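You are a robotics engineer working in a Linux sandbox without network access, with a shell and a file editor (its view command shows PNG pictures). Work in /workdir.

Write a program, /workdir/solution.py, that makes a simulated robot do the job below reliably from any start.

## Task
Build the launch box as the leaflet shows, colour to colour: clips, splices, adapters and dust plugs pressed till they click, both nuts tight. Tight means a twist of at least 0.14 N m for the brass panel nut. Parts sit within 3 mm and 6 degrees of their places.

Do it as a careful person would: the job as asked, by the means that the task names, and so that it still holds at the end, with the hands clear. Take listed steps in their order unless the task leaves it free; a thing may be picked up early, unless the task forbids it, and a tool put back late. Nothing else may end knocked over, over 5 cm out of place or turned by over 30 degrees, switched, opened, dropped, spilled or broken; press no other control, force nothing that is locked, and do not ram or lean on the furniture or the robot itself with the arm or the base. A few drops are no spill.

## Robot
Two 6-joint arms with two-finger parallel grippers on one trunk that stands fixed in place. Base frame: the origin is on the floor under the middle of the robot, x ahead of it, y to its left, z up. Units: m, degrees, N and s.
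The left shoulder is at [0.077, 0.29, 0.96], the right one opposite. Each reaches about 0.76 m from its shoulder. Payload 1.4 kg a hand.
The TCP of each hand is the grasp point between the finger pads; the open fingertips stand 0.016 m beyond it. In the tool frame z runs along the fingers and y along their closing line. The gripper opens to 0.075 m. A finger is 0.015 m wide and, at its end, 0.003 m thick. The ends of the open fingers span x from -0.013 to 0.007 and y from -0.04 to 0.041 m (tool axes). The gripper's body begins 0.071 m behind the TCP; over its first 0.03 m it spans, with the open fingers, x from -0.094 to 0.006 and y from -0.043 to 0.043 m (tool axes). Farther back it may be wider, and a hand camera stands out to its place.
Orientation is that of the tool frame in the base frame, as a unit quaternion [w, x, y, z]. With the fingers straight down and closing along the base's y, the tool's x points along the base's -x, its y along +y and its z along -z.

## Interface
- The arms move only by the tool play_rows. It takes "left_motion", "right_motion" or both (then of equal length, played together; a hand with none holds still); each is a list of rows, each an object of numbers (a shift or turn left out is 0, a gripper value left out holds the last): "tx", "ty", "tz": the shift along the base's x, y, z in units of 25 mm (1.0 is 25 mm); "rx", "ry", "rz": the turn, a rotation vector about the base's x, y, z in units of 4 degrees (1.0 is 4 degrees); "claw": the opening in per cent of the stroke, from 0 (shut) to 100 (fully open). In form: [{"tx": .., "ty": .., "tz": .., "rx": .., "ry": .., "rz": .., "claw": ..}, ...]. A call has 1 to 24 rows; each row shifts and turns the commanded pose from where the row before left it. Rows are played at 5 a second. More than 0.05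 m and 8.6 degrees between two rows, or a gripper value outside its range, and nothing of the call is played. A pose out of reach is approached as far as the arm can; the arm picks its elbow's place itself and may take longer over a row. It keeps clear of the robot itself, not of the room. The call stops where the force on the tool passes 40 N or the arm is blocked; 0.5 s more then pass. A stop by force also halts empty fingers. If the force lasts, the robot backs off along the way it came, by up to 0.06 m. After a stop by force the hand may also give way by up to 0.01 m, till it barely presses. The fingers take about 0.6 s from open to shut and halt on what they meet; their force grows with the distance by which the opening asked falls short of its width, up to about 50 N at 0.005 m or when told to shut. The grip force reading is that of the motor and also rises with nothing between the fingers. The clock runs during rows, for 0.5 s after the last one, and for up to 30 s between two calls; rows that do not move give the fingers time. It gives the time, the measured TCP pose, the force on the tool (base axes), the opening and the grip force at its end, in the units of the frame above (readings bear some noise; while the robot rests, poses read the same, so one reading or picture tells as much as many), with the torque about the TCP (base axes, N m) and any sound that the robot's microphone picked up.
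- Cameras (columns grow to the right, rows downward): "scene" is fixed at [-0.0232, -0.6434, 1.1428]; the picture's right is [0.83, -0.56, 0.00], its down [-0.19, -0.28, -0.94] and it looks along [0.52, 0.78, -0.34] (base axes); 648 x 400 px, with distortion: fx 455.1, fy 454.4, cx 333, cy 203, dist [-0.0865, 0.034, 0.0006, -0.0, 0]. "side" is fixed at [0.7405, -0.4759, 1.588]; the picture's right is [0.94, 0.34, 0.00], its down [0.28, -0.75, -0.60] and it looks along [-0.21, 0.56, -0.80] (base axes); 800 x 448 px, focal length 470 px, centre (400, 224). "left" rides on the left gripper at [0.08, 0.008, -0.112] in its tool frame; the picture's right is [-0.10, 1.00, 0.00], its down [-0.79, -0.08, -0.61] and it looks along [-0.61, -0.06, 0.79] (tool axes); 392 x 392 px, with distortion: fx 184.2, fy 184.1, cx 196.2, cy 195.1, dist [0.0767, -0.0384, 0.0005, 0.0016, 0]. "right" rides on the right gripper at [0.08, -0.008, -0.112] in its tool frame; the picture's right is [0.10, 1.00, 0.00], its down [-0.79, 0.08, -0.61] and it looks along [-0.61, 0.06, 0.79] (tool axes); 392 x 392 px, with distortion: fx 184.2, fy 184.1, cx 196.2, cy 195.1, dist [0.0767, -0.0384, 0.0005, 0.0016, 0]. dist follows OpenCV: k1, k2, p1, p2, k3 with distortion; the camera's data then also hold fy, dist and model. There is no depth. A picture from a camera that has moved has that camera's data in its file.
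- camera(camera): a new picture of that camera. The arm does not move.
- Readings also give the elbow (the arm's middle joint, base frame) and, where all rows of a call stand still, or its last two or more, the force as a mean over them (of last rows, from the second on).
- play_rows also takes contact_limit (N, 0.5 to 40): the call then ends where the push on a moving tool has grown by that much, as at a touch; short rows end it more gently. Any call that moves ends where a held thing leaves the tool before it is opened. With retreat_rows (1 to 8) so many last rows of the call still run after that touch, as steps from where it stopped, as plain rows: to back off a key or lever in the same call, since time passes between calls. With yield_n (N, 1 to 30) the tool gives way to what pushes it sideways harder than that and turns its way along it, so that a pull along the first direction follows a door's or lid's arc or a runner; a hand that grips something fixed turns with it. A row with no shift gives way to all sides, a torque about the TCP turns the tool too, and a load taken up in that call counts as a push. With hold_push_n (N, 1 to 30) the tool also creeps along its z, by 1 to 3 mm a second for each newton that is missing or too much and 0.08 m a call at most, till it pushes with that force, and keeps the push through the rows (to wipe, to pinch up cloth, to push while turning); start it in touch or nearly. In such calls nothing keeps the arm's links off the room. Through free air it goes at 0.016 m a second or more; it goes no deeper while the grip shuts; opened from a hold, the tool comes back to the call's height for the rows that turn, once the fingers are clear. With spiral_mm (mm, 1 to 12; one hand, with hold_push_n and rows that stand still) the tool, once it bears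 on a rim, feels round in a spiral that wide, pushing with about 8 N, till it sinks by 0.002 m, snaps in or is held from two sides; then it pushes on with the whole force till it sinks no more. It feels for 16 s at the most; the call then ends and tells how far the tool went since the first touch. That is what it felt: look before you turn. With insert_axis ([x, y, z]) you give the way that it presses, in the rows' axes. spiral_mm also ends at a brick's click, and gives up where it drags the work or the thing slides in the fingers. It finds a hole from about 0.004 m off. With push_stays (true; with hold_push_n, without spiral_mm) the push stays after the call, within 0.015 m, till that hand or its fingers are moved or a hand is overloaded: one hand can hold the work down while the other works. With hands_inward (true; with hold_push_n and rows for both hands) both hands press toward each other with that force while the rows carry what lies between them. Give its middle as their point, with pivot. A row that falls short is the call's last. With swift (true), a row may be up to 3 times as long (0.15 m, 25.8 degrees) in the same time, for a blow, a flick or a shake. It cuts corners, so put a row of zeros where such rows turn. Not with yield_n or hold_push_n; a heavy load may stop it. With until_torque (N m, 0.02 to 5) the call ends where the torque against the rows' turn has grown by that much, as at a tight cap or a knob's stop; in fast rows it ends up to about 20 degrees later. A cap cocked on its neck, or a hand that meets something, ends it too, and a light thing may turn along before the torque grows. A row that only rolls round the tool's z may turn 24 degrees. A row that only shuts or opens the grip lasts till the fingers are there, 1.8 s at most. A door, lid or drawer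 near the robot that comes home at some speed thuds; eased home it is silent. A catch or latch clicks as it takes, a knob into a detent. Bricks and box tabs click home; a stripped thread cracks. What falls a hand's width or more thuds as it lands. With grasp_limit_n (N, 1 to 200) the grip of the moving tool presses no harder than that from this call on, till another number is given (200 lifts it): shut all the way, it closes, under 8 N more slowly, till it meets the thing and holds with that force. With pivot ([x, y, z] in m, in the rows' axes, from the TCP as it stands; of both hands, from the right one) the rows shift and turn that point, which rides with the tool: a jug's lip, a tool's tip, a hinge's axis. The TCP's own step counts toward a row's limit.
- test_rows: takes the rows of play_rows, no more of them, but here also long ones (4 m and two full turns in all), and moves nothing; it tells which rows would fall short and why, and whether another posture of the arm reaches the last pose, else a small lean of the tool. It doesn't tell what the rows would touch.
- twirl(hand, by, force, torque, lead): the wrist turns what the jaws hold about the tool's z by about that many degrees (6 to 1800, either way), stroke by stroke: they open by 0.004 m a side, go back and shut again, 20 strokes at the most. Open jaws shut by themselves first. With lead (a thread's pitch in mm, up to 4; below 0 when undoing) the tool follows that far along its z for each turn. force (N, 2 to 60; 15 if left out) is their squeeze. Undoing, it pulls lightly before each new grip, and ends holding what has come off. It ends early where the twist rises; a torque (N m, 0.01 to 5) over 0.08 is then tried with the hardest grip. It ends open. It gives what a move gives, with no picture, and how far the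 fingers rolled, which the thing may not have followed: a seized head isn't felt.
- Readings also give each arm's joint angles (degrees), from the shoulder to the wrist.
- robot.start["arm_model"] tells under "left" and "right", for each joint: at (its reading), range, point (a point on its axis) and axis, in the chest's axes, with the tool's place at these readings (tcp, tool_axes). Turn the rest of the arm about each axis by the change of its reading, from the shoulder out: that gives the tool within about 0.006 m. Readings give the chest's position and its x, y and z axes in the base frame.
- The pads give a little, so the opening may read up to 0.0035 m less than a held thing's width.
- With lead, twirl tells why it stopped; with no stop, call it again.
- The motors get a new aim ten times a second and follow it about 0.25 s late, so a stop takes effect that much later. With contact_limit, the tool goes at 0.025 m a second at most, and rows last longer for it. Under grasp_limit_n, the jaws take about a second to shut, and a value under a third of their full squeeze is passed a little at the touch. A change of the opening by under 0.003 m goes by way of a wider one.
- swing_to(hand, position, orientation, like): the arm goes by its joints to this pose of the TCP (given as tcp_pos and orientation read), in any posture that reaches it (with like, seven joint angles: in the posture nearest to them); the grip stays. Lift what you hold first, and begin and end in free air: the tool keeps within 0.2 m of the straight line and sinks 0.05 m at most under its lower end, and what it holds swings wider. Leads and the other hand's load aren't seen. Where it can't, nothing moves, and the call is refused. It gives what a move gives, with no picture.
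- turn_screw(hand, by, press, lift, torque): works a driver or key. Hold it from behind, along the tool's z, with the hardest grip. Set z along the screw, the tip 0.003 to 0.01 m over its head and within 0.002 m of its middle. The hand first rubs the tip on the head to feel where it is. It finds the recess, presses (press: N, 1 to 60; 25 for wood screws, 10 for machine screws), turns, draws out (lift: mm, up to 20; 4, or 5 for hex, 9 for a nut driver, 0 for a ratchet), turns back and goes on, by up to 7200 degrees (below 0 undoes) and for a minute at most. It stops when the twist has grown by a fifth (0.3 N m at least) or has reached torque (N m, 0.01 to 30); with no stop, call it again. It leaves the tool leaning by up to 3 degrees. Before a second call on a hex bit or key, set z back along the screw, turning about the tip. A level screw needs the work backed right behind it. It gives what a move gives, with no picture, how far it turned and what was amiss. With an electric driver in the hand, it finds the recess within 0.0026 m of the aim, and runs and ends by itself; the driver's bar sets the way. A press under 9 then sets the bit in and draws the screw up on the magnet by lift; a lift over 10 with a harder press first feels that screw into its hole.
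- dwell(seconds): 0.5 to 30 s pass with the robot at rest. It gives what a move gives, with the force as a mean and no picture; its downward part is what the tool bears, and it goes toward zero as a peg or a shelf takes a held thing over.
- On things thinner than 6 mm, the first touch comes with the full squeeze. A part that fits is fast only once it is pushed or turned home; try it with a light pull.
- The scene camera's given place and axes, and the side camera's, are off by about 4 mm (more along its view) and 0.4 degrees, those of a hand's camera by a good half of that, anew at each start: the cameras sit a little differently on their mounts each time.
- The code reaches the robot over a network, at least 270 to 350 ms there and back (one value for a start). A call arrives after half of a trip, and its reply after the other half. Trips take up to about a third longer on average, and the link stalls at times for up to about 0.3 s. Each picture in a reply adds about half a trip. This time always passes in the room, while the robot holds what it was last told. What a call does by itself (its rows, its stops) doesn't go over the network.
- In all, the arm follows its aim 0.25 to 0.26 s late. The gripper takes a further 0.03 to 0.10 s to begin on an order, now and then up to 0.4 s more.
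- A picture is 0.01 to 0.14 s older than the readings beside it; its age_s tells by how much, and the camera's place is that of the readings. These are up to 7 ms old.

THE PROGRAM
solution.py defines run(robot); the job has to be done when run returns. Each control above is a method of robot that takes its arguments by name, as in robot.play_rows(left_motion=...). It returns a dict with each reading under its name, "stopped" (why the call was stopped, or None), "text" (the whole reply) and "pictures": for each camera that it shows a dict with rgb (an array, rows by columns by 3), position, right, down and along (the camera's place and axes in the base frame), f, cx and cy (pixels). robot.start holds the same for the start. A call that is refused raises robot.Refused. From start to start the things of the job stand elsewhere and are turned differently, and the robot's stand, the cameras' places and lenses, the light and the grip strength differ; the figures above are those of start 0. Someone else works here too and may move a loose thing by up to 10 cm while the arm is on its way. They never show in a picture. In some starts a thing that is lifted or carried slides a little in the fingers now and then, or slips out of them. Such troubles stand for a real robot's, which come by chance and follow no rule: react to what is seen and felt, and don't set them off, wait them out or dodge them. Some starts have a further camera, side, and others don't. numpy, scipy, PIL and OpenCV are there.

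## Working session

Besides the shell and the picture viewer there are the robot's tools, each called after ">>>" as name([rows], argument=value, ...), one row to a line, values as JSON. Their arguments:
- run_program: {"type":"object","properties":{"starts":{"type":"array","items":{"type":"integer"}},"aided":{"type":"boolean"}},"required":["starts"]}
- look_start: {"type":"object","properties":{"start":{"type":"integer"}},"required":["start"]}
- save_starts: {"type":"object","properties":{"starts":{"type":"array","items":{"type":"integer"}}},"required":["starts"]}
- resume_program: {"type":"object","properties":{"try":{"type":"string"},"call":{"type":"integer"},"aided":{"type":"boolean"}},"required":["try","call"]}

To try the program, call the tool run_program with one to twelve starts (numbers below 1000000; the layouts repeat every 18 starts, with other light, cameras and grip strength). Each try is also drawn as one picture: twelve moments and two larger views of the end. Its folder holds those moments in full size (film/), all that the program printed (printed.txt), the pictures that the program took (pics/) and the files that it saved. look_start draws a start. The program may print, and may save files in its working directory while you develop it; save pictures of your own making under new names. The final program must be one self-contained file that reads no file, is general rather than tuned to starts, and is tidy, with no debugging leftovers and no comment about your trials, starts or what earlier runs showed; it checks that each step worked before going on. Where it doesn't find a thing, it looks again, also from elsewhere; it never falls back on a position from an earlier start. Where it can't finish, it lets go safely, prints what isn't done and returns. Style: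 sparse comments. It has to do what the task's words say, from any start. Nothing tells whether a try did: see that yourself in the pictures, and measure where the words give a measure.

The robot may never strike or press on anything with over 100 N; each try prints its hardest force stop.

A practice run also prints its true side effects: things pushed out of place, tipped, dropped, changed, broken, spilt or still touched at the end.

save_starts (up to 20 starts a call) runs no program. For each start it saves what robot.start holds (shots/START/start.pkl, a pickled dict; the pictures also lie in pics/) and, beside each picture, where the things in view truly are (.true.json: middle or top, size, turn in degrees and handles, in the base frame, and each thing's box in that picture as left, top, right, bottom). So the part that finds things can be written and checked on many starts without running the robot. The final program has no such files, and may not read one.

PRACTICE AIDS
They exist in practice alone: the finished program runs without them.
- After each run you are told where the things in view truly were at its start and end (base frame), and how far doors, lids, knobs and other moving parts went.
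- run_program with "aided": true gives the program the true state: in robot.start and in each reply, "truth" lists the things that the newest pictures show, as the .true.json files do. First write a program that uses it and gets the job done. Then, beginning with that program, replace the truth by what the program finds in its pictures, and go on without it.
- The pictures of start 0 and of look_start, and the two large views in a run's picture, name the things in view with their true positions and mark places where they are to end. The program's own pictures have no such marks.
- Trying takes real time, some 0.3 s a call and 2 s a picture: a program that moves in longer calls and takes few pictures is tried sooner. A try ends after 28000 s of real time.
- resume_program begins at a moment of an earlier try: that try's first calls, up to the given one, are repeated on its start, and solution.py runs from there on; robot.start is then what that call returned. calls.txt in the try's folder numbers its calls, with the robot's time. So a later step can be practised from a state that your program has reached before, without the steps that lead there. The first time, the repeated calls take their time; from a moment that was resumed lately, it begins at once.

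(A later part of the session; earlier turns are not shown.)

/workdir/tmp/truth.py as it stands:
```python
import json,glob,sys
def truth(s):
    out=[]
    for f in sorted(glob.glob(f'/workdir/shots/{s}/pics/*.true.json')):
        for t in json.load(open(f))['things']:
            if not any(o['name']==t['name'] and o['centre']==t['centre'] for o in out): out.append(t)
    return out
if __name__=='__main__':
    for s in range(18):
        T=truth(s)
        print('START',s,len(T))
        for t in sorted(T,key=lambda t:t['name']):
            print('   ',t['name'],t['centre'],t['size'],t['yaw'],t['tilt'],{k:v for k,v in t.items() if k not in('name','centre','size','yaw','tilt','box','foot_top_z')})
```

```bash
cd /workdir && ls src tmp && wc -l src/*.py && cat mk.sh
```

```text
src:
a_geom.py
b_vision.py
c_arm.py
d_world.py
e_plan.py
g_job.py

tmp:
a.png
b.png
bundle.py
cal.pkl
casepar.pkl
cls.py
crop.py
dev.py
dims.py
ed.py
fake.py
held.py
lay.py
mont.py
ov.py
p1.py
p10.py
p11.py
p2.py
p3.py
p4.py
p5.py
p6.py
p7.py
p8.py
p9.py
plan.py
plan2.py
plib.py
q.py
replay.py
show.py
side0.png
side1.png
side2.png
sight.pkl
t10.py
t10b.py
t11.py
t12.py
t13.py
t14.py
t15.py
t16.py
t2.py
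t20.py
t21.py
t22.py
t23.py
t24.py
t25.py
t26.py
t3.py
t30.py
t31.py
t32.py
t33.py
t34.py
t35.py
t36.py
t37.py
t38.py
t39.py
t4.py
t40.py
t41.py
t42.py
t43.py
t44.py
t45.py
t46.py
t47.py
t48.py
t49.py
t5.py
t50.py
t51.py
t52.py
t53.py
t6.py
t7.py
t8.py
t9.py
truth.py
w.py
x2.py
x3.py
   189 src/a_geom.py
   468 src/b_vision.py
   364 src/c_arm.py
   416 src/d_world.py
   352 src/e_plan.py
   610 src/g_job.py
  2399 total
#!/bin/bash
# usage: mk.sh extra files...
cd /workdir; python3 - "$@" <<'P'
import sys,glob
fs=sorted(glob.glob('src/[a-h]_*.py'))+sys.argv[1:]
open('solution.py','w').write('\n\n\n'.join(open(f).read().strip('\n') for f in fs)+'\n')
P
python3 -m py_compile solution.py && wc -l solution.py
```

```bash
cd /workdir && cat src/g_job.py
```

```text
# ---------------------------------------------------------------- the job

NEWTONS = dict(case=6.0, panel=2.0)
CLOSE_UP, OVERVIEW = (0.18, 0.22, 0.27, 0.32), (0.28, 0.32)
POISE = 7 * MM
FINE = dict(joints=(0, 3, 4, 5), later=(1,))


def tolerances(shift, tilt, yaw):
    return 1 / np.r_[[shift * MM] * 3, rad([tilt, tilt, yaw])]


class Job:
    """The left arm fits all parts; the right one brings those that lie out of its reach."""

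    def __init__(self, robot):
        self.rig, self.bench = Rig(), Bench()
        self.left, self.right = Arm(robot, 'left', self.rig), Arm(robot, 'right', self.rig)
        self.active, self.fitted, self.unsure = None, {}, False
        self.rng = np.random.default_rng(0)

    # ------------------------------------------------------------ moving about and looking

    def park(self, arm):
        rest = READY - FREE[0] * SIGN[arm.side] * rad(50)
        arm.sweep(route(self.bench, arm, arm.tool_at(rest, 0), STROKE), STROKE)

    def travel(self, arm, goal, opening=None):
        if self.active is not arm:
            self.park(self.left if arm is self.right else self.right)
            self.active = arm
        stops = route(self.bench, arm, goal, max(arm.width, opening or 0))
        sag = (arm.lag - arm.stiction)[:, 0]
        arm.sweep([q + sag for q in stops], opening, 0.03 if arm.load else 0.045)

    def look_at(self, arm, target, distances=CLOSE_UP, unlike=None):
        for T in viewpoints(self.bench, arm, target, distances, unlike):
            self.travel(arm, T, STROKE)
            return arm.look()
        return None

    def arms_for(self, X):
        return sorted((self.left, self.right), key=lambda a: norm(X - a.base) - 0.1 * (a is self.left and norm(X - a.base) < 0.62))

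    def scan(self, arm):
        """Views that between them show the arm's side of the table twice."""
        X = CELLS[::4, ::4].reshape(-1, 3)
        X = X[(abs(X[:, 0] - 0.52) < 0.23) & (abs(X[:, 1] - 0.13) < 0.55) & (SIGN[arm.side] * (X[:, 1] - 0.04) < 0)]
        need, near = np.full(len(X), 2), np.exp(-(norm(X[:, None] - X, axis=2) / 0.1) ** 2)
        for _ in range(14):
            gain = (need > 0) * (near @ np.maximum(need, 0))
            if gain.max() < 5:
                return
            target = X[np.argmax(gain * self.rng.uniform(0.8, 1, len(X)) / (0.5 + norm(X - arm.tool[:3, 3], axis=1)))]
            view = self.look_at(arm, target, OVERVIEW)
            need[norm(X - target, axis=1) < 0.03] = 0
            if view:
                yield view
                eye, view.hidden = view.T[:3, 3], grown(view.hand, 10)
                need -= view.shows(view.pixel(X), 12) & (norm(X - eye, axis=1) < 0.38) & self.bench.open_to(eye, X, 0.02)

    def calibrate(self, arm, count):
        views, taken = [], 0
        for _ in range(3):
            for T in calibration_poses(arm, self.bench.case.centre, max(count - taken, 2), self.rng):
                self.travel(arm, T, STROKE)
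                views.append(arm.look())
                taken += self.bench.calibrate(views[-1])
            if taken >= count - 1:
                return views
        raise Trouble(f'the {arm.side} hand does not see the case well')

    def survey(self):
        bench, views = self.bench, []
        for arm in (self.left, self.right):
            for view in self.scan(arm):
                bench.calibrate(view)
                views.append(view)
            if bench.case.local is not None:
                views += self.calibrate(arm, 7)
        if len(bench.frames) < 2:
            raise Trouble('the case or the panel is not to be seen')
        for view in views:
            view.arm.locate(view)
        for frame in bench.frames:
            frame.put(self.rig.place(frame.kind))
        bench.chart(views)
        for view in views:
            bench.notice(view)

    def search(self):
        """Looks over the whole table again, pausing after each view."""
        self.bench.strays = []
        for arm in sorted((self.left, self.right), key=lambda a: a is not self.active):
            for view in self.scan(arm):
                for frame in self.bench.frames[1 if self.bench.shut else 0:]:
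                    self.bench.track(view, frame, least=200)
                self.bench.notice(view)
                yield view

    def locate(self, frame):
        """Takes a good look at case or panel; returns its pose as seen."""
        tried = np.full(3, np.inf)
        for _ in itertools.chain([None], self.search(), self.search()):
            if norm(frame.centre - tried) > 0.01:
                arm, view, tried = self.arms_for(frame.centre)[0], None, frame.centre
                for _ in range(3):
                    view = self.look_at(arm, frame.centre + UP * frame.form.size[2] / 2, (0.22, 0.27, 0.32), view)
                    T = view and self.bench.track(view, frame)
                    if T is not None:
                        self.bench.notice(view)
                        return T
        raise Trouble(f'the {frame.kind} is not to be seen')

    def inspect(self, part):
        """Takes two close looks at a part and its neighbours; forgets it if it is not there."""
        bench, centre = self.bench, part.centre
        for arm in self.arms_for(centre):
            first = self.look_at(arm, centre)
            second = first and self.look_at(arm, centre, unlike=first)
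            if second:
                for view in (first, second):
                    bench.notice(view)
                if part in bench.parts and bench.identify(part, [first, second]):
                    for other in bench.loose:
                        if not other.known and other.spacing(part.centre) < part.girth + 0.035:
                            bench.identify(other, [first, second])
                    return True
                break
        if part in bench.parts:
            bench.parts.remove(part)
            if second and bench.blob_of(second, part):
                bench.strays.append((part.hue, centre))
        return False

    def find(self, step):
        bench = self.bench
        if step.kind == 'panel':
            self.locate(bench.panel)
            return bench.panel
        for searches in range(3):
            for _ in self.search() if searches else [None]:
                for _ in range(8):
                    likely = [p for p in bench.loose if p.hue == step.hue and p.doubt(step.kind) < 4 + 2 * searches]
                    if not likely:
                        break
                    part = min(likely, key=lambda p: p.doubt(step.kind) + 3 * norm(p.centre - self.left.base))
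                    if self.inspect(part) and part.kind == step.kind:
                        return part
            for part in bench.loose:
                part.known &= part.hue != step.hue or not searches
        raise Trouble(f'no loose {step.kind} of that colour is to be seen')

    # ------------------------------------------------------------ picking and placing

    def lower(self, arm, goal):
        """From poised to the goal; returns how far above it the hand has stayed."""
        if arm.q[2] < rad(80):
            arm.relax()
        arm.settle(goal, weight=tolerances(0.7, 1.5, 2), tolerance=1.3, tries=3, **FINE)
        for _ in range(3):
            height = arm.tool[2, 3] - goal[2, 3]
            if not -1.5 * MM < height < 0.9 * MM:
                arm.dip(height - 0.2 * MM)
        return arm.tool[2, 3] - goal[2, 3]

    def poise(self, arm, goal, grip=np.eye(4)):
        """Brings the hand to where a dip ends at the goal."""
        above = arm.above(goal @ inv(grip), POISE)
        arm.glide(above)
        arm.settle(above @ grip, grip, tolerances(3, 4, 6), tries=3)

    def sight(self, arm, thing):
        """Corrects a thing's pose by a new look, which must show it about where it was."""
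        before, view = thing.T, arm.look()
        if thing.kind in SHAPE:
            hidden = not self.bench.in_plain_sight(view.T[:3, 3], thing.centre, 4 * MM)
            seen = hidden or self.bench.correct(view, thing) or view.steepness(thing.centre) < 0.22
        else:
            seen = self.bench.track(view, thing, least=60) is not None
        if not seen or apart(before, thing.T, 0.012, 15) > 1:
            self.bench.notice(view)
            raise Trouble(f'the {thing.kind} is not where it was')

    def rise(self, arm, height=0.035):
        goal = shifted(arm.tool, UP * min(height, TABLE + 0.13 - arm.tool[2, 3]))
        if goal[2, 3] - arm.tool[2, 3] > 5 * MM:
            arm.glide(goal, free_air=False)
        if goal[2, 3] - arm.tool[2, 3] > 0.012:
            arm.dip(arm.tool[2, 3] - goal[2, 3])
        arm.clear = True

    def approach(self, arm, thing, tool, opening):
        """Poises the hand over a thing, looking twice on the way; returns the tool's pose, corrected."""
        relative = inv(thing.T) @ tool
        over = thing.hull[:, 2].max() + 0.018 - apply(tool, [0, 0, TIP])[2]
        hover = shifted(tool, UP * over)
        self.travel(arm, hover if arm.strain(hover) < np.inf else arm.above(tool, over), opening)
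        self.sight(arm, thing)
        goal = arm.within_reach(thing.T @ relative)
        if abs(gap(arm.tool, goal)[:3] @ goal[:3, 1]) > 2.5 * MM:
            arm.glide(shifted(goal, UP * over))
        self.poise(arm, goal)
        self.sight(arm, thing)
        return arm.within_reach(thing.T @ relative)

    def close_on(self, arm, thing, grasp):
        goal = self.approach(arm, thing, grasp.tool, grasp.opening)
        thing.failed.append(grasp.tool)
        if self.lower(arm, goal) > 3 * MM:
            raise Trouble(f'the fingers do not get down beside the {thing.kind}')
        arm.settle(goal, weight=tolerances(1.5, 90, 4), tries=1, joints=(0, 5))
        arm.relax()
        arm.grip(0, grasp_limit_n=35 if thing.kind in SHAPE else 200)
        narrowest = min(hold.width for hold in HOLDS[thing.kind]) * MM
        if arm.width < max(0.5 * narrowest, narrowest - 6 * MM):
            raise Trouble(f'the fingers have missed the {thing.kind}')
        thing.failed = []

    def take(self, arm, thing, grasp):
        self.close_on(arm, thing, grasp)
        view = arm.look()
        if thing.kind in SHAPE:
            thing.put(pinched(thing, arm.tool, grasp.grip))
            if view.steepness(thing.centre) > 0.3:
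                self.bench.correct(view, thing)
        else:
            self.bench.track(view, thing, least=60, search=False)
        thing.origin, thing.local, thing.on = thing.T, inv(arm.tool) @ thing.T, arm
        thing.taken = self.in_hand(view, thing) if thing.kind in SHAPE else None
        arm.load, arm.weight, arm.held_width = thing, NEWTONS.get(thing.kind, 0.0), arm.width
        self.rise(arm)
        self.feel(arm)

    def feel(self, arm):
        if arm.width < 0.5 * arm.held_width:
            raise Trouble(f'the {arm.load.kind} has slipped out')

    def let_go(self, arm, by):
        arm.relax()
        arm.grip(min(arm.width + by, STROKE))
        self.rise(arm)

    def release(self, arm, on=None, local=None):
        """Opens the hand and lifts it off; the load stays where it is, or in its seat on a frame."""
        thing = arm.load
        thing.local, thing.on = thing.T if on is None else local, on
        arm.load, arm.weight = None, 0.0
        self.let_go(arm, 0.008 if on else 0.012)

    def in_hand(self, view, part):
        """The held part's pose in the tool's frame as the view has it, or None."""
        kept = part.local
        seen = self.bench.refit(view, part, rise=3, turns=[] if part.form.lathed else [view.tool[:3, 1]])
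        found, part.local = part.local, kept
        return found if seen else None

    def follow(self, view, part):
        """Allows for a held part's sliding in the fingers; tells whether it still sits well in them."""
        now, middle = self.in_hand(view, part), pose(p=part.form.middle)
        if now is None or part.taken is None:
            return now is not None
        before = part.taken
        if apart(before @ middle, now @ middle, 1.8 * MM, 9) > 1:
            part.local, part.taken = now @ inv(before) @ part.local, now
        return apart(before @ middle, now @ middle, 5 * MM, 14) < 1

    def set_down(self, arm, goal):
        bench, thing = self.bench, arm.load
        tool = goal @ inv(thing.local)
        self.travel(arm, shifted(tool, UP * 0.04))
        self.feel(arm)
        bench.notice(arm.look())
        footprint = apply(goal, outline(thing))
        if any(t.spacing(footprint).min() < 4 * MM for t in bench.loose):
            raise Trouble(f'the place for the {thing.kind} is not free')
        tool = shifted(tool, UP * (TABLE - apply(tool, np.r_[apply(thing.local, thing.form.hull), FINGER_PAIR, BODY])[:, 2].min()))
        arm.glide(arm.above(tool, POISE), free_air=not arm.weight)
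        if arm.weight:
            arm.weight = 0.0
            arm.glide(tool, free_air=False)
        self.lower(arm, shifted(tool, -UP * 0.7 * MM))
        self.release(arm)
        if tilt_of(thing.T) < rad(25):
            thing.put(flat(*thing.T[:2, 3], yaw_of(thing.T)))

    def make_way(self, thing, grasp):
        """Moves a part that lies on the thing or hinders the grasp; tells whether there was one."""
        riders = [p for p in self.bench.loose if p is not thing and p.known and p.lift > thing.lift + 4 * MM
                  and clearance(p.centre[None] - UP * (p.centre[2] - TABLE - p.lift), thing, 0.01) < 6 * MM]
        other = riders[0] if riders else grasp.blocker
        if other and self.inspect(other):
            self.shift(other, aside=True, patient=False)
        return other is not None

    def shift(self, thing, aside=False, patient=True):
        """Sets a thing down where the left arm can work with it; a patient shift first clears the way."""
        bench = self.bench
        holds = [(arm, g) for arm in (self.left, self.right) for g in grasps(bench, arm, thing, 40)]
        move = transfer(bench, self.left, holds, thing, self.rng, aside)
        if patient and self.make_way(thing, move.grasp):
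            return
        if thing.kind not in SHAPE:
            relative = inv(thing.T) @ move.grasp.tool
            self.clear(Thing('place', T=move.goal, form=thing.form), thing)
            move = move._replace(grasp=move.grasp._replace(tool=thing.T @ relative))
        self.take(move.arm, thing, move.grasp)
        self.set_down(move.arm, move.goal)
        if thing.kind not in SHAPE and apply(self.locate(thing), outline(thing))[:, 2].max() > TABLE + 8 * MM:
            with bench.keeping_off(Thing('place', T=thing.T, form=thing.form)) as place:
                self.shift(thing)
            bench.notice(self.look_at(self.left, place.centre, OVERVIEW) or self.left.look())

    def clear(self, place, owner):
        bench = self.bench
        with bench.keeping_off(place):
            for _ in range(12):
                blocking = [t for t in bench.loose + [bench.panel] if t is not owner and not t.on
                            and place.spacing(apply(t.T, outline(t))).min() < 0.012]
                if not blocking:
                    return
                if blocking[0] is bench.panel:
                    self.locate(bench.panel)
                if blocking[0] is bench.panel or self.inspect(blocking[0]):
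                    self.shift(blocking[0], aside=True)
        raise Trouble(f'no place can be cleared for the {owner.kind}')

    def slide_case(self):
        """Slides the shut case back within reach by the panel's handle."""
        bench, arm, case = self.bench, self.left, self.bench.case
        spots, costs = places(bench, case, self.rng, False)
        costs += norm(spots[:, :2] - case.T[:2, 3], axis=1) / 0.01 + abs(wrap(spots[:, 2] - yaw_of(case.T))) / rad(5)
        goal = flat(*spots[costs.argmin()])
        self.clear(Thing('place', T=goal, form=CASE), case)
        self.locate(case)
        options = [(g.cost + arm.strain(goal @ inv(case.T) @ g.tool), g) for g in grasps(bench, arm, bench.panel, 20, True)]
        if not options:
            raise Trouble('the handle is out of reach')
        self.close_on(arm, bench.panel, min(options, key=lambda o: o[0])[1])
        grip = inv(arm.tool) @ case.T
        aim = goal @ inv(grip)
        for _ in range(2):
            arm.glide(aim, 0.005, False)
            aim = shifted(aim, (goal - arm.tool @ grip)[:3, 3] * [1, 1, 0])
        case.put(flat(*(arm.tool @ grip)[:2, 3], yaw_of(arm.tool @ grip)))
        self.let_go(arm, 0.012)

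    def case_at_hand(self):
        seats = apply(self.bench.case.T, [s.seat[:3, 3] for s in STEPS])
        reach = norm((seats - self.left.base)[:, :2], axis=1)
        return reach.min() > 0.325 and reach.max() < 0.465

    def bring_case(self):
        bench = self.bench
        self.locate(bench.case)
        for _ in range(4):
            if self.case_at_hand():
                return
            if bench.shut:
                self.slide_case()
            else:
                self.shift(bench.case)
            self.locate(bench.case)
        raise Trouble('the case does not get within reach')

    def prepare(self):
        """Brings the case to hand and calibrates the left arm there."""
        self.bring_case()
        for frame in self.bench.frames:
            self.rig.reset(frame.kind, frame.T)
        for view in self.calibrate(self.left, 5):
            self.bench.notice(view)

    def fetch(self, step):
        """Gets the step's part into the left hand, held so that it can go into its seat."""
        bench, arm = self.bench, self.left
        for _ in range(9):
            thing = self.find(step)
            grasp = direct(bench, arm, thing, step)
            if grasp is None:
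                self.shift(thing)
            elif not self.make_way(thing, grasp):
                if thing is bench.panel:
                    self.travel(arm, shifted(bench.case.T @ step.seat @ inv(grasp.grip), UP * 0.035), STROKE)
                    self.seat_frame(bench.case)
                return self.take(arm, thing, grasp)
        raise Trouble(f'the {step.kind} does not get within reach')

    # ------------------------------------------------------------ fitting

    def seat_frame(self, frame, view=None):
        """The pose of case or panel as the left hand sees it from where it is."""
        arm = self.left
        if arm.load is self.bench.panel:
            M, score, _ = self.bench.spot(view or arm.look(), arm.load, [3 * MM] * 3 + [rad(3)] * 3, 60, False)
            if score < 0.58:
                raise Trouble('the panel has moved in the fingers')
            arm.load.local = arm.mount() @ M
            return frame.T
        before = frame.T
        F = self.bench.track(view or arm.look(), frame, least=60)
        if F is None or apart(before, F, 0.02, 12) > 1:
            raise Trouble(f'the {frame.kind} is not where it was')
        return F

    def fit(self, step):
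        """Feels for the seat with light touches, guided by the camera, and sends the part home."""
        arm, frame = self.left, getattr(self.bench, step.frame)
        thing, entry = arm.load, ENTRY[step.kind] * MM
        seat = seating(self.bench, arm, step, thing.local, arm.width)[1]
        if seat is None:
            raise Trouble(f'the seat of the {step.kind} is out of reach')
        mouth = shifted(seat, UP * entry)
        over = max(0.02, TABLE + 0.064 - (frame.T @ mouth)[2, 3])
        self.travel(arm, shifted(frame.T @ mouth, UP * over) @ inv(thing.local))
        self.feel(arm)
        view = arm.look()
        if thing.kind in SHAPE and not self.follow(view, thing):
            raise Trouble(f'the {step.kind} has moved in the fingers')
        F = self.seat_frame(frame, view)
        if over > 0.025:
            arm.glide(shifted(F @ mouth, UP * over) @ inv(thing.local))
        weight = tolerances(0.35, *((1.0, 0.25) if thing.kind == 'panel' else (1.3, 15 if thing.form.lathed else 1.2)))
        touches, clicks, poised = [], arm.clicks, False
        for _ in range(14):
            tried = [(T @ thing.local - mouth)[:2, 3] / MM for T in touches]
            aim = shifted(mouth, np.r_[next_offset(tried, PLAY[step.kind]), 0] * MM)
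            if not poised:
                self.poise(arm, F @ aim, thing.local)
                F = self.seat_frame(frame)
            arm.settle(F @ aim, thing.local, weight, 1.0, 4, **FINE)
            arm.dip(thing.T[2, 3] - (F @ aim)[2, 3] + (0.012 if arm.weight else 0.007), thing.local)
            F = self.seat_frame(frame)
            touches.append(inv(F) @ arm.tool)
            sunk = (mouth - touches[-1] @ thing.local)[2, 3]
            self.touched(step, aim, mouth, touches, sunk)
            if self.send_home(step, F @ seat, sunk, len(touches), clicks):
                self.fitted[step.name] = thing
                return self.release(arm, frame, shifted(seat, UP * entry * (step.kind == 'nut')))
            self.feel(arm)
            poised = self.back_off(F @ mouth)
            if abs(sunk) < 2.5 * MM and len(touches) == 1 and thing.kind in SHAPE and thing.kind != 'splice':
                ray = unit(thing.local[:3, 3] - arm.camera[:3, 3])
                thing.local = shifted(thing.local, -0.7 * sunk * ray / ray[2])
        raise Trouble(f'the {step.kind} does not go in')

    def touched(self, *a):
        pass

    def back_off(self, mouth):
        """Lifts the part off its seat; tells whether it is still poised over it."""
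        arm = self.left
        for _ in range(3):
            height = arm.load.T[2, 3] - mouth[2, 3]
            if height < 3.5 * MM:
                arm.dip(height - 0.8 * POISE, arm.load.local)
        return norm(arm.correction(mouth, arm.load.local, tolerances(1, 1, 90), (), (1,))[1] / [4 * MM, 4 * MM, 1, 0.04, 0.04, 9]) < 1

    def holds_fast(self):
        """Tries the held part with a light pull."""
        arm = self.left
        arm.relax()
        before = arm.tool[2, 3]
        arm.dip(-6 * MM, arm.load.local)
        fast = arm.tool[2, 3] - before < 2.5 * MM
        if fast:
            arm.relax()
        return fast

    def send_home(self, step, seat, sunk, touches, clicks):
        arm, thing = self.left, self.left.load

        def short():
            return thing.T[2, 3] - seat[2, 3]

        if step.kind == 'nut':
            start = shifted(arm.tool, -UP * 4 * MM)
            axis = thing.T[:3, 3]
            arm.roll(start, -STROKE_ANGLE, axis)
            if self.holds_fast():
                return True
            arm.roll(shifted(turned(start, -UP * STROKE_ANGLE, axis), UP * 0.014), STROKE_ANGLE, axis)
            return False
        if step.kind in ('spool', 'panel'):
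            if sunk > 2.5 * MM:
                arm.weight = 0.0
                arm.glide(shifted(arm.tool, -UP * short()), free_air=False)
                arm.weight = NEWTONS.get(step.kind, 0.0)
            return short() < (2 * MM if step.kind == 'panel' else 0.012)
        if sunk > 2 * MM or step.kind in ('clip', 'splice') and (touches < 5 or sunk > MM):
            for force in (15, 25):
                if arm.clicks == clicks and (force == 15 or short() < 0.6 * ENTRY[step.kind] * MM + MM):
                    arm.push(force)
            arm.relax()
            return arm.clicks > clicks or short() < 2.5 * MM and self.holds_fast()
        return arm.clicks > clicks

    def tighten(self, step):
        """Runs a started nut down, stroke by stroke, till the thread is used up and the twist stays firm."""
        arm, nut, firm = self.left, self.fitted[step.name], 0

        def start_at(F, yaw):
            return hand_at((F @ nut.local)[:3, 3] + UP * 8 * MM, yaw, 0)

        def off_start(yaw):
            q = arm.solve(start_at(self.bench.case.T, yaw))
            return np.inf if q is None else abs(q[5] - STROKE_START)

        yaw = min(rad(range(0, 360, 3)), key=off_start)
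        self.travel(arm, shifted(start_at(self.bench.case.T, yaw), UP * 0.025), 0.036)
        self.poise(arm, start_at(self.seat_frame(self.bench.case), yaw))
        for _ in range(20):
            F = self.seat_frame(self.bench.case)
            start, axis = start_at(F, yaw), (F @ nut.local)[:3, 3]
            arm.settle(start, weight=tolerances(1.2, 2, 10), tries=2)
            arm.relax()
            arm.grip(0, grasp_limit_n=30)
            if arm.width < 0.016:
                self.bench.parts.remove(self.fitted.pop(step.name))
                raise Trouble('the nut has come off its stud')
            late, before = nut.turned > THREAD - rad(350), arm.q[5]
            reply = arm.roll(start, -STROKE_ANGLE, axis, until_torque=0.18 if late else 0.4)
            angle = arm.q[5] - before
            self.stroked(nut, angle, reply)
            nut.turned += angle
            nut.local = shifted(step.seat, UP * ENTRY['nut'] * MM * max(0.0, 1 - nut.turned / THREAD))
            firm = firm + 1 if late and reply['stopped'] and (not firm or angle < rad(45)) else 0
            if firm == 3:
                return self.let_go(arm, 0.015)
            arm.relax()
            arm.grip(0.036)
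            arm.roll(turned(start, -UP * angle, axis), angle, axis, pace=0.12, swift=True)
        raise Trouble('the nut does not get tight')

    def stroked(self, *a):
        pass

    def check_panel(self):
        bench, view = self.bench, self.left.look()
        M, score, _ = bench.spot(view, bench.panel, [5 * MM] * 3 + [rad(3)] * 3, 60, False)
        T = view.T @ M
        if score > 0.58 and apply(T, outline(bench.panel))[:, 2].max() > TABLE + (LEDGE + 4) * MM:
            bench.panel.on, bench.panel.local = None, flat(*T[:2, 3], yaw_of(T), T[2, 3])
            del self.fitted[PANEL_STEP.name]
            raise Trouble('the panel is not down on its ledges')

    # ------------------------------------------------------------ the whole

    def do(self, step):
        if self.unsure or not self.case_at_hand():
            self.bring_case()
        if step.name not in self.fitted:
            self.fetch(step)
            self.fit(step)
        if step.kind == 'panel':
            self.check_panel()
        if step.kind == 'nut':
            self.tighten(step)

    def recover(self):
        """Frees both hands, setting down what they hold."""
        for arm in (self.left, self.right):
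            thing = arm.load
            if thing:
                arm.grip(0)
                if arm.width < 0.5 * arm.held_width:
                    thing.local, thing.on = flat(*thing.T[:2, 3], yaw_of(thing.T)), None
                    arm.load, arm.weight = None, 0.0
                else:
                    self.rise(arm)
                    goal, grasp = thing.origin, Grasp(0, arm.tool, thing.local, arm.width + 0.012, arm.width, None)
                    with contextlib.suppress(Trouble):
                        goal = transfer(self.bench, self.left, [(arm, grasp)], thing, self.rng).goal
                    self.set_down(arm, goal)
            if arm.tool[2, 3] < TABLE + 0.11 and not arm.clear:
                self.let_go(arm, max(0.008, 0.02 - arm.width))

    def persist(self, action, *arguments):
        for tries_left in range(7, -1, -1):
            try:
                self.recover()
                action(*arguments)
                self.unsure = False
                return
            except Trouble as trouble:
                self.unsure = True
                print(f'Trying again: {trouble}.' if tries_left else f'Giving up: {trouble}.')
                if not tries_left:
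                    raise

    def withdraw(self):
        for arm in (self.left, self.right):
            self.park(arm)

    def build(self):
        todo = list(STEPS)
        try:
            self.persist(self.survey)
            self.persist(self.prepare)
            while todo:
                self.persist(self.do, todo[0])
                todo.pop(0)
        except Trouble:
            print('Not done:', ', '.join(step.name for step in todo))
        with contextlib.suppress(Trouble):
            self.persist(self.withdraw)


def run(robot):
    Job(robot).build()
```

```bash
cd /workdir && cat tmp/dev.py tmp/w.py && ./mk.sh tmp/dev.py tmp/w.py && export OMP_NUM_THREADS=1 OPENBLAS_NUM_THREADS=1 && (timeout 500 python3 tmp/fake.py 9 | tail -15 | cut -c1-200)
```

```text
# ---- development wrapper
import pickle, time, os, sys, traceback
np.set_printoptions(precision=2, suppress=True, linewidth=200)
deg = np.degrees
LOG = []
def note(r):
    return [l for l in r['text'].split('\n') if l and not l.startswith(('time:', 'left_', 'right_', 'chest', 'left joints', 'right joints', 'stopped', 'stops so far'))]
class Spy:
    def __init__(s, robot): s.r = robot; s.start = robot.start; s.n = 0; s.truth = robot.start.get('truth'); s.tag = ''; s.Refused = robot.Refused; s.t = 0
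    def __getattr__(s, name):
        if name.startswith('_'): raise AttributeError(name)
        def call(**kw):
            r = getattr(s.r, name)(**kw); s.n += 1
            if name == 'camera': s.pic = r['pictures'][kw['camera']]; s.truth = r.get('truth')
            else:
                s.t = r['time']
                F = max(norm(r['left_force']), norm(r['right_force']))
                if F > 32: print('  !', s.n, name, 'F', np.array(r['left_force']), np.array(r['right_force']))
                if note(r) or r['stopped'] and 'torque grew' not in r['stopped']: print('  !', s.n, name, r['stopped'], str(note(r))[:150])
            return r
        return call
_look = Arm.look
def look(a):
    v = _look(a); r = a.robot
    if hasattr(r, 'pic'):
        v.index = len(LOG); LOG.append(dict(kind='cam', tag='%s %s' % (r.tag, sys._getframe(1).f_code.co_name), h=a.side, pic=r.pic, truth=r.truth, T=v.T, tool=v.tool, q=v.q, lash=v.lash, width=v.width, n=r.n, t=r.t))
    return v
Arm.look = look
# ---- development run
import functools, builtins
TRACE = sys.stdout if 'fake' in os.getcwd() else open('trace.txt', 'w')
def print(*a): builtins.print(*a, file=TRACE, flush=True)
def brief(t):
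    if t is None or t.local is None: return '-'
    return '%s/%s(%.0f,%.0f,%.1f y%.0f t%.0f)' % (t.kind, t.hue, *(t.centre[:2] * 1e3), t.lift * 1e3, deg(yaw_of(t.T)), deg(tilt_of(t.T)))
DEPTH = [0]
def traced(name):
    f = getattr(Job, name)
    @functools.wraps(f)
    def g(job, *a, **k):
        r = job.left.robot; t0 = time.process_time()
        args = ' '.join(x.name if isinstance(x, Step) else brief(x) if isinstance(x, Thing) else x.side if isinstance(x, Arm) else 'G(c%.1f p%.0f o%.0f)' % (x.cost, deg(np.arccos(-x.tool[2, 2])), x.opening * 1e3) if isinstance(x, Grasp) else '' for x in a)
        print('%5.0f #%d %s%s %s' % (r.t, r.n, ' ' * DEPTH[0], name, args)); DEPTH[0] += 1
        if name in ('do', 'search', 'set_down', 'shift', 'inspect') and (len(NT) >= MAXT[0] or r.t > MAXT[1]): raise Enough()
        if name == 'do':
            r.tag = a[0].name; save(job, 'st_%d' % r.n)
        try: out = f(job, *a, **k)
        finally: DEPTH[0] -= 1
        if name == 'inspect': print('         ', ' ' * DEPTH[0], '->', out, brief(a[0]))
        if name == 'take': print('         ', ' ' * DEPTH[0], '-> width %.1f' % (a[0].width * 1e3), 'grip', untwist(inv(a[2].grip) @ a[1].local) / np.repeat([MM, rad(1)], 3))
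        if name == 'survey': print('  case', brief(job.bench.case), 'panel', brief(job.bench.panel), '\n  ', ' '.join(brief(p) for p in job.bench.parts + job.bench.fixtures))
        return out
    setattr(Job, name, g)
for n in 'survey bring_case locate inspect take set_down shift clear fit tighten do slide_case'.split(): traced(n)
def register():
    if 'S' not in sys.modules or sys.modules['S'].Job is not Job:
        import types
        m = sys.modules['S'] = types.ModuleType('S'); m.__dict__.update(globals())
        for v in list(globals().values()):
            if isinstance(v, type) and v.__module__ == __name__: v.__module__ = 'S'
def save(job, name):
    register(); r = job.left.robot
    for a in (job.left, job.right): a.robot = None
    try: pickle.dump(job, open(name + '.pkl', 'wb'))
    except Exception as e: print('save failed', e)
    for a in (job.left, job.right): a.robot = r
def touched(job, step, aim, mouth, touches, sunk):
    arm = job.left; D = inv(mouth) @ touches[-1] @ arm.load.local
    R = touches[-1][:3, :3].T; off = R @ (touches[-1] @ arm.load.local - mouth)[:3, 3] / MM; rd = touches[-1][:3, :3].T @ getattr(job.bench, step.frame).T[:3, :3].T @ unit((arm.tool[:3, 3] - arm.base) * [1, 1, 0])
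    print('         touch %d aim' % len(touches), (R @ (aim - mouth)[:3, 3] / MM)[:2], 'at', off[:2], 'out', rd[:2], 'rot', deg(rotvec(D[:3, :3])), 'sunk %.1f' % (sunk / MM), 'F', arm.force, 'J6 %.0f' % deg(arm.q[5]))
Job.touched = touched
def stroked(job, nut, angle, reply): print('         stroke %.0f total %.0f Tz %.2f' % (deg(angle), deg(angle + nut.turned), reply['left_torque'][2]), 'F', np.array(reply['left_force']), (reply['stopped'] or '')[11:40])
Job.stroked = stroked
_follow = Job.follow
def follow(job, view, part):
    b = part.taken; now = job.in_hand(view, part); ok = _follow(job, view, part); m = pose(p=part.form.middle)
    if not ok or part.taken is not b: print('         slid', ok, None if now is None or b is None else gap(b @ m, now @ m) / np.repeat([MM, rad(1)], 3), 'pic', view.index)
    return ok
Job.follow = follow
def run(robot):
    r = Spy(robot)
    if RESUME:
        register(); job = pickle.load(open('/workdir/runs/%s/%s.pkl' % RESUME, 'rb')); r.n = int(RESUME[1][3:]); r.t = robot.start.get('time', 0); MAXT[1] += r.t
        for a in (job.left, job.right): a.robot = r
    else: job = Job(r)
    JOB.append(job)
    try: (PLAN or Job.build)(job)
    except Enough: print('ENOUGH')
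    except Exception: print(traceback.format_exc())
    finally:
        print('END t %.0f calls %d cpu %.0f pics %d' % (r.t, r.n, time.process_time(), len(LOG)))
        builtins.print('troubles', len(NT), 'last', r.tag)
        pickle.dump(LOG, open('log.pkl', 'wb'))
JOB = []
PLAN = RESUME = None
def overlay(job, view, k=2):
    img = cv2.resize(np.uint8(view.rgb), None, fx=k, fy=k, interpolation=cv2.INTER_CUBIC); b = job.bench
    def dots(uv, c):
        for u, v in (uv + .5) * k - .5: cv2.circle(img, (int(u * 16), int(v * 16)), 10, c, -1, cv2.LINE_AA, 4)
    for f in b.frames:
        try: dots(view.pixel(apply(f.T, visible_edges(view, b.model(f), inv(view.T) @ f.T)[0])), (0, 255, 0))
        except Exception: pass
    for p in b.parts:
        if (p.centre - view.T[:3, 3]) @ view.T[:3, 2] > .03: dots(view.pixel(p.hull), (255, 255, 255) if p.on else (255, 0, 255))
    return img
_ti = Trouble.__init__
def ti(self, *a):
    _ti(self, *a)
    if JOB and VIEW and sys._getframe(1).f_code.co_name not in ('transfer',):
        if 'fingers' in a[0] or 'slipped' in a[0] or 'go in' in a[0]: JOB[0].active.look()
        NT.append(1); n = JOB[0].left.robot.n; cv2.imwrite('trouble_%d.png' % n, overlay(JOB[0], VIEW[0])[..., ::-1]); save(JOB[0], 'tr_%d' % n)
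Trouble.__init__ = ti
VIEW = []; NT = []; MAXT = [14, 4500]
class Enough(Exception): pass
_look2 = Arm.look
def look2(a):
    v = _look2(a); VIEW[:] = [v]; LOG[-1]['tag'] = '%s %s' % (a.robot.tag, sys._getframe(1).f_code.co_name)
    if JOB: LOG[-1]['things'] = [(t.kind, t.hue, t.T.copy(), 'held' if t.held else t.on and t.on.kind) for t in JOB[0].bench.frames + JOB[0].bench.parts]
    return v
Arm.look = look2
_spot = Bench.spot
def spot(b, view, frame, *a, **k):
    out = _spot(b, view, frame, *a, **k)
    if hasattr(view, 'index'): LOG[view.index].setdefault('spot', []).append((frame.kind, out[0], out[1]))
    if out[1] < .68 and sys._getframe(1).f_code.co_name != 'calibrate' and sys._getframe(2).f_code.co_name != 'search': print('            weak %s %.2f pic %d' % (frame.kind, out[1], view.index))
    return out
Bench.spot = spot
2538 solution.py
   [fake] 312 fitted orange spool
   [fake] 382 fitted red clip
   [fake] 495 fitted purple splice
   [fake] 613 fitted port panel
   [fake] 684 fitted brass nut
   [fake] 1182 fitted blue adapter
   [fake] 1260 fitted green adapter
   [fake] 1353 fitted beige adapter
   [fake] 1437 fitted teal adapter
   [fake] 1519 fitted blue plug
   [fake] 1617 fitted green plug
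   [fake] 1719 fitted beige plug
   [fake] 1803 fitted teal plug
troubles 0 last teal dust plug
FAKE 9 sim 1815 real 53 pics 281 fitted 17 tight [np.False_, True] hits []
```

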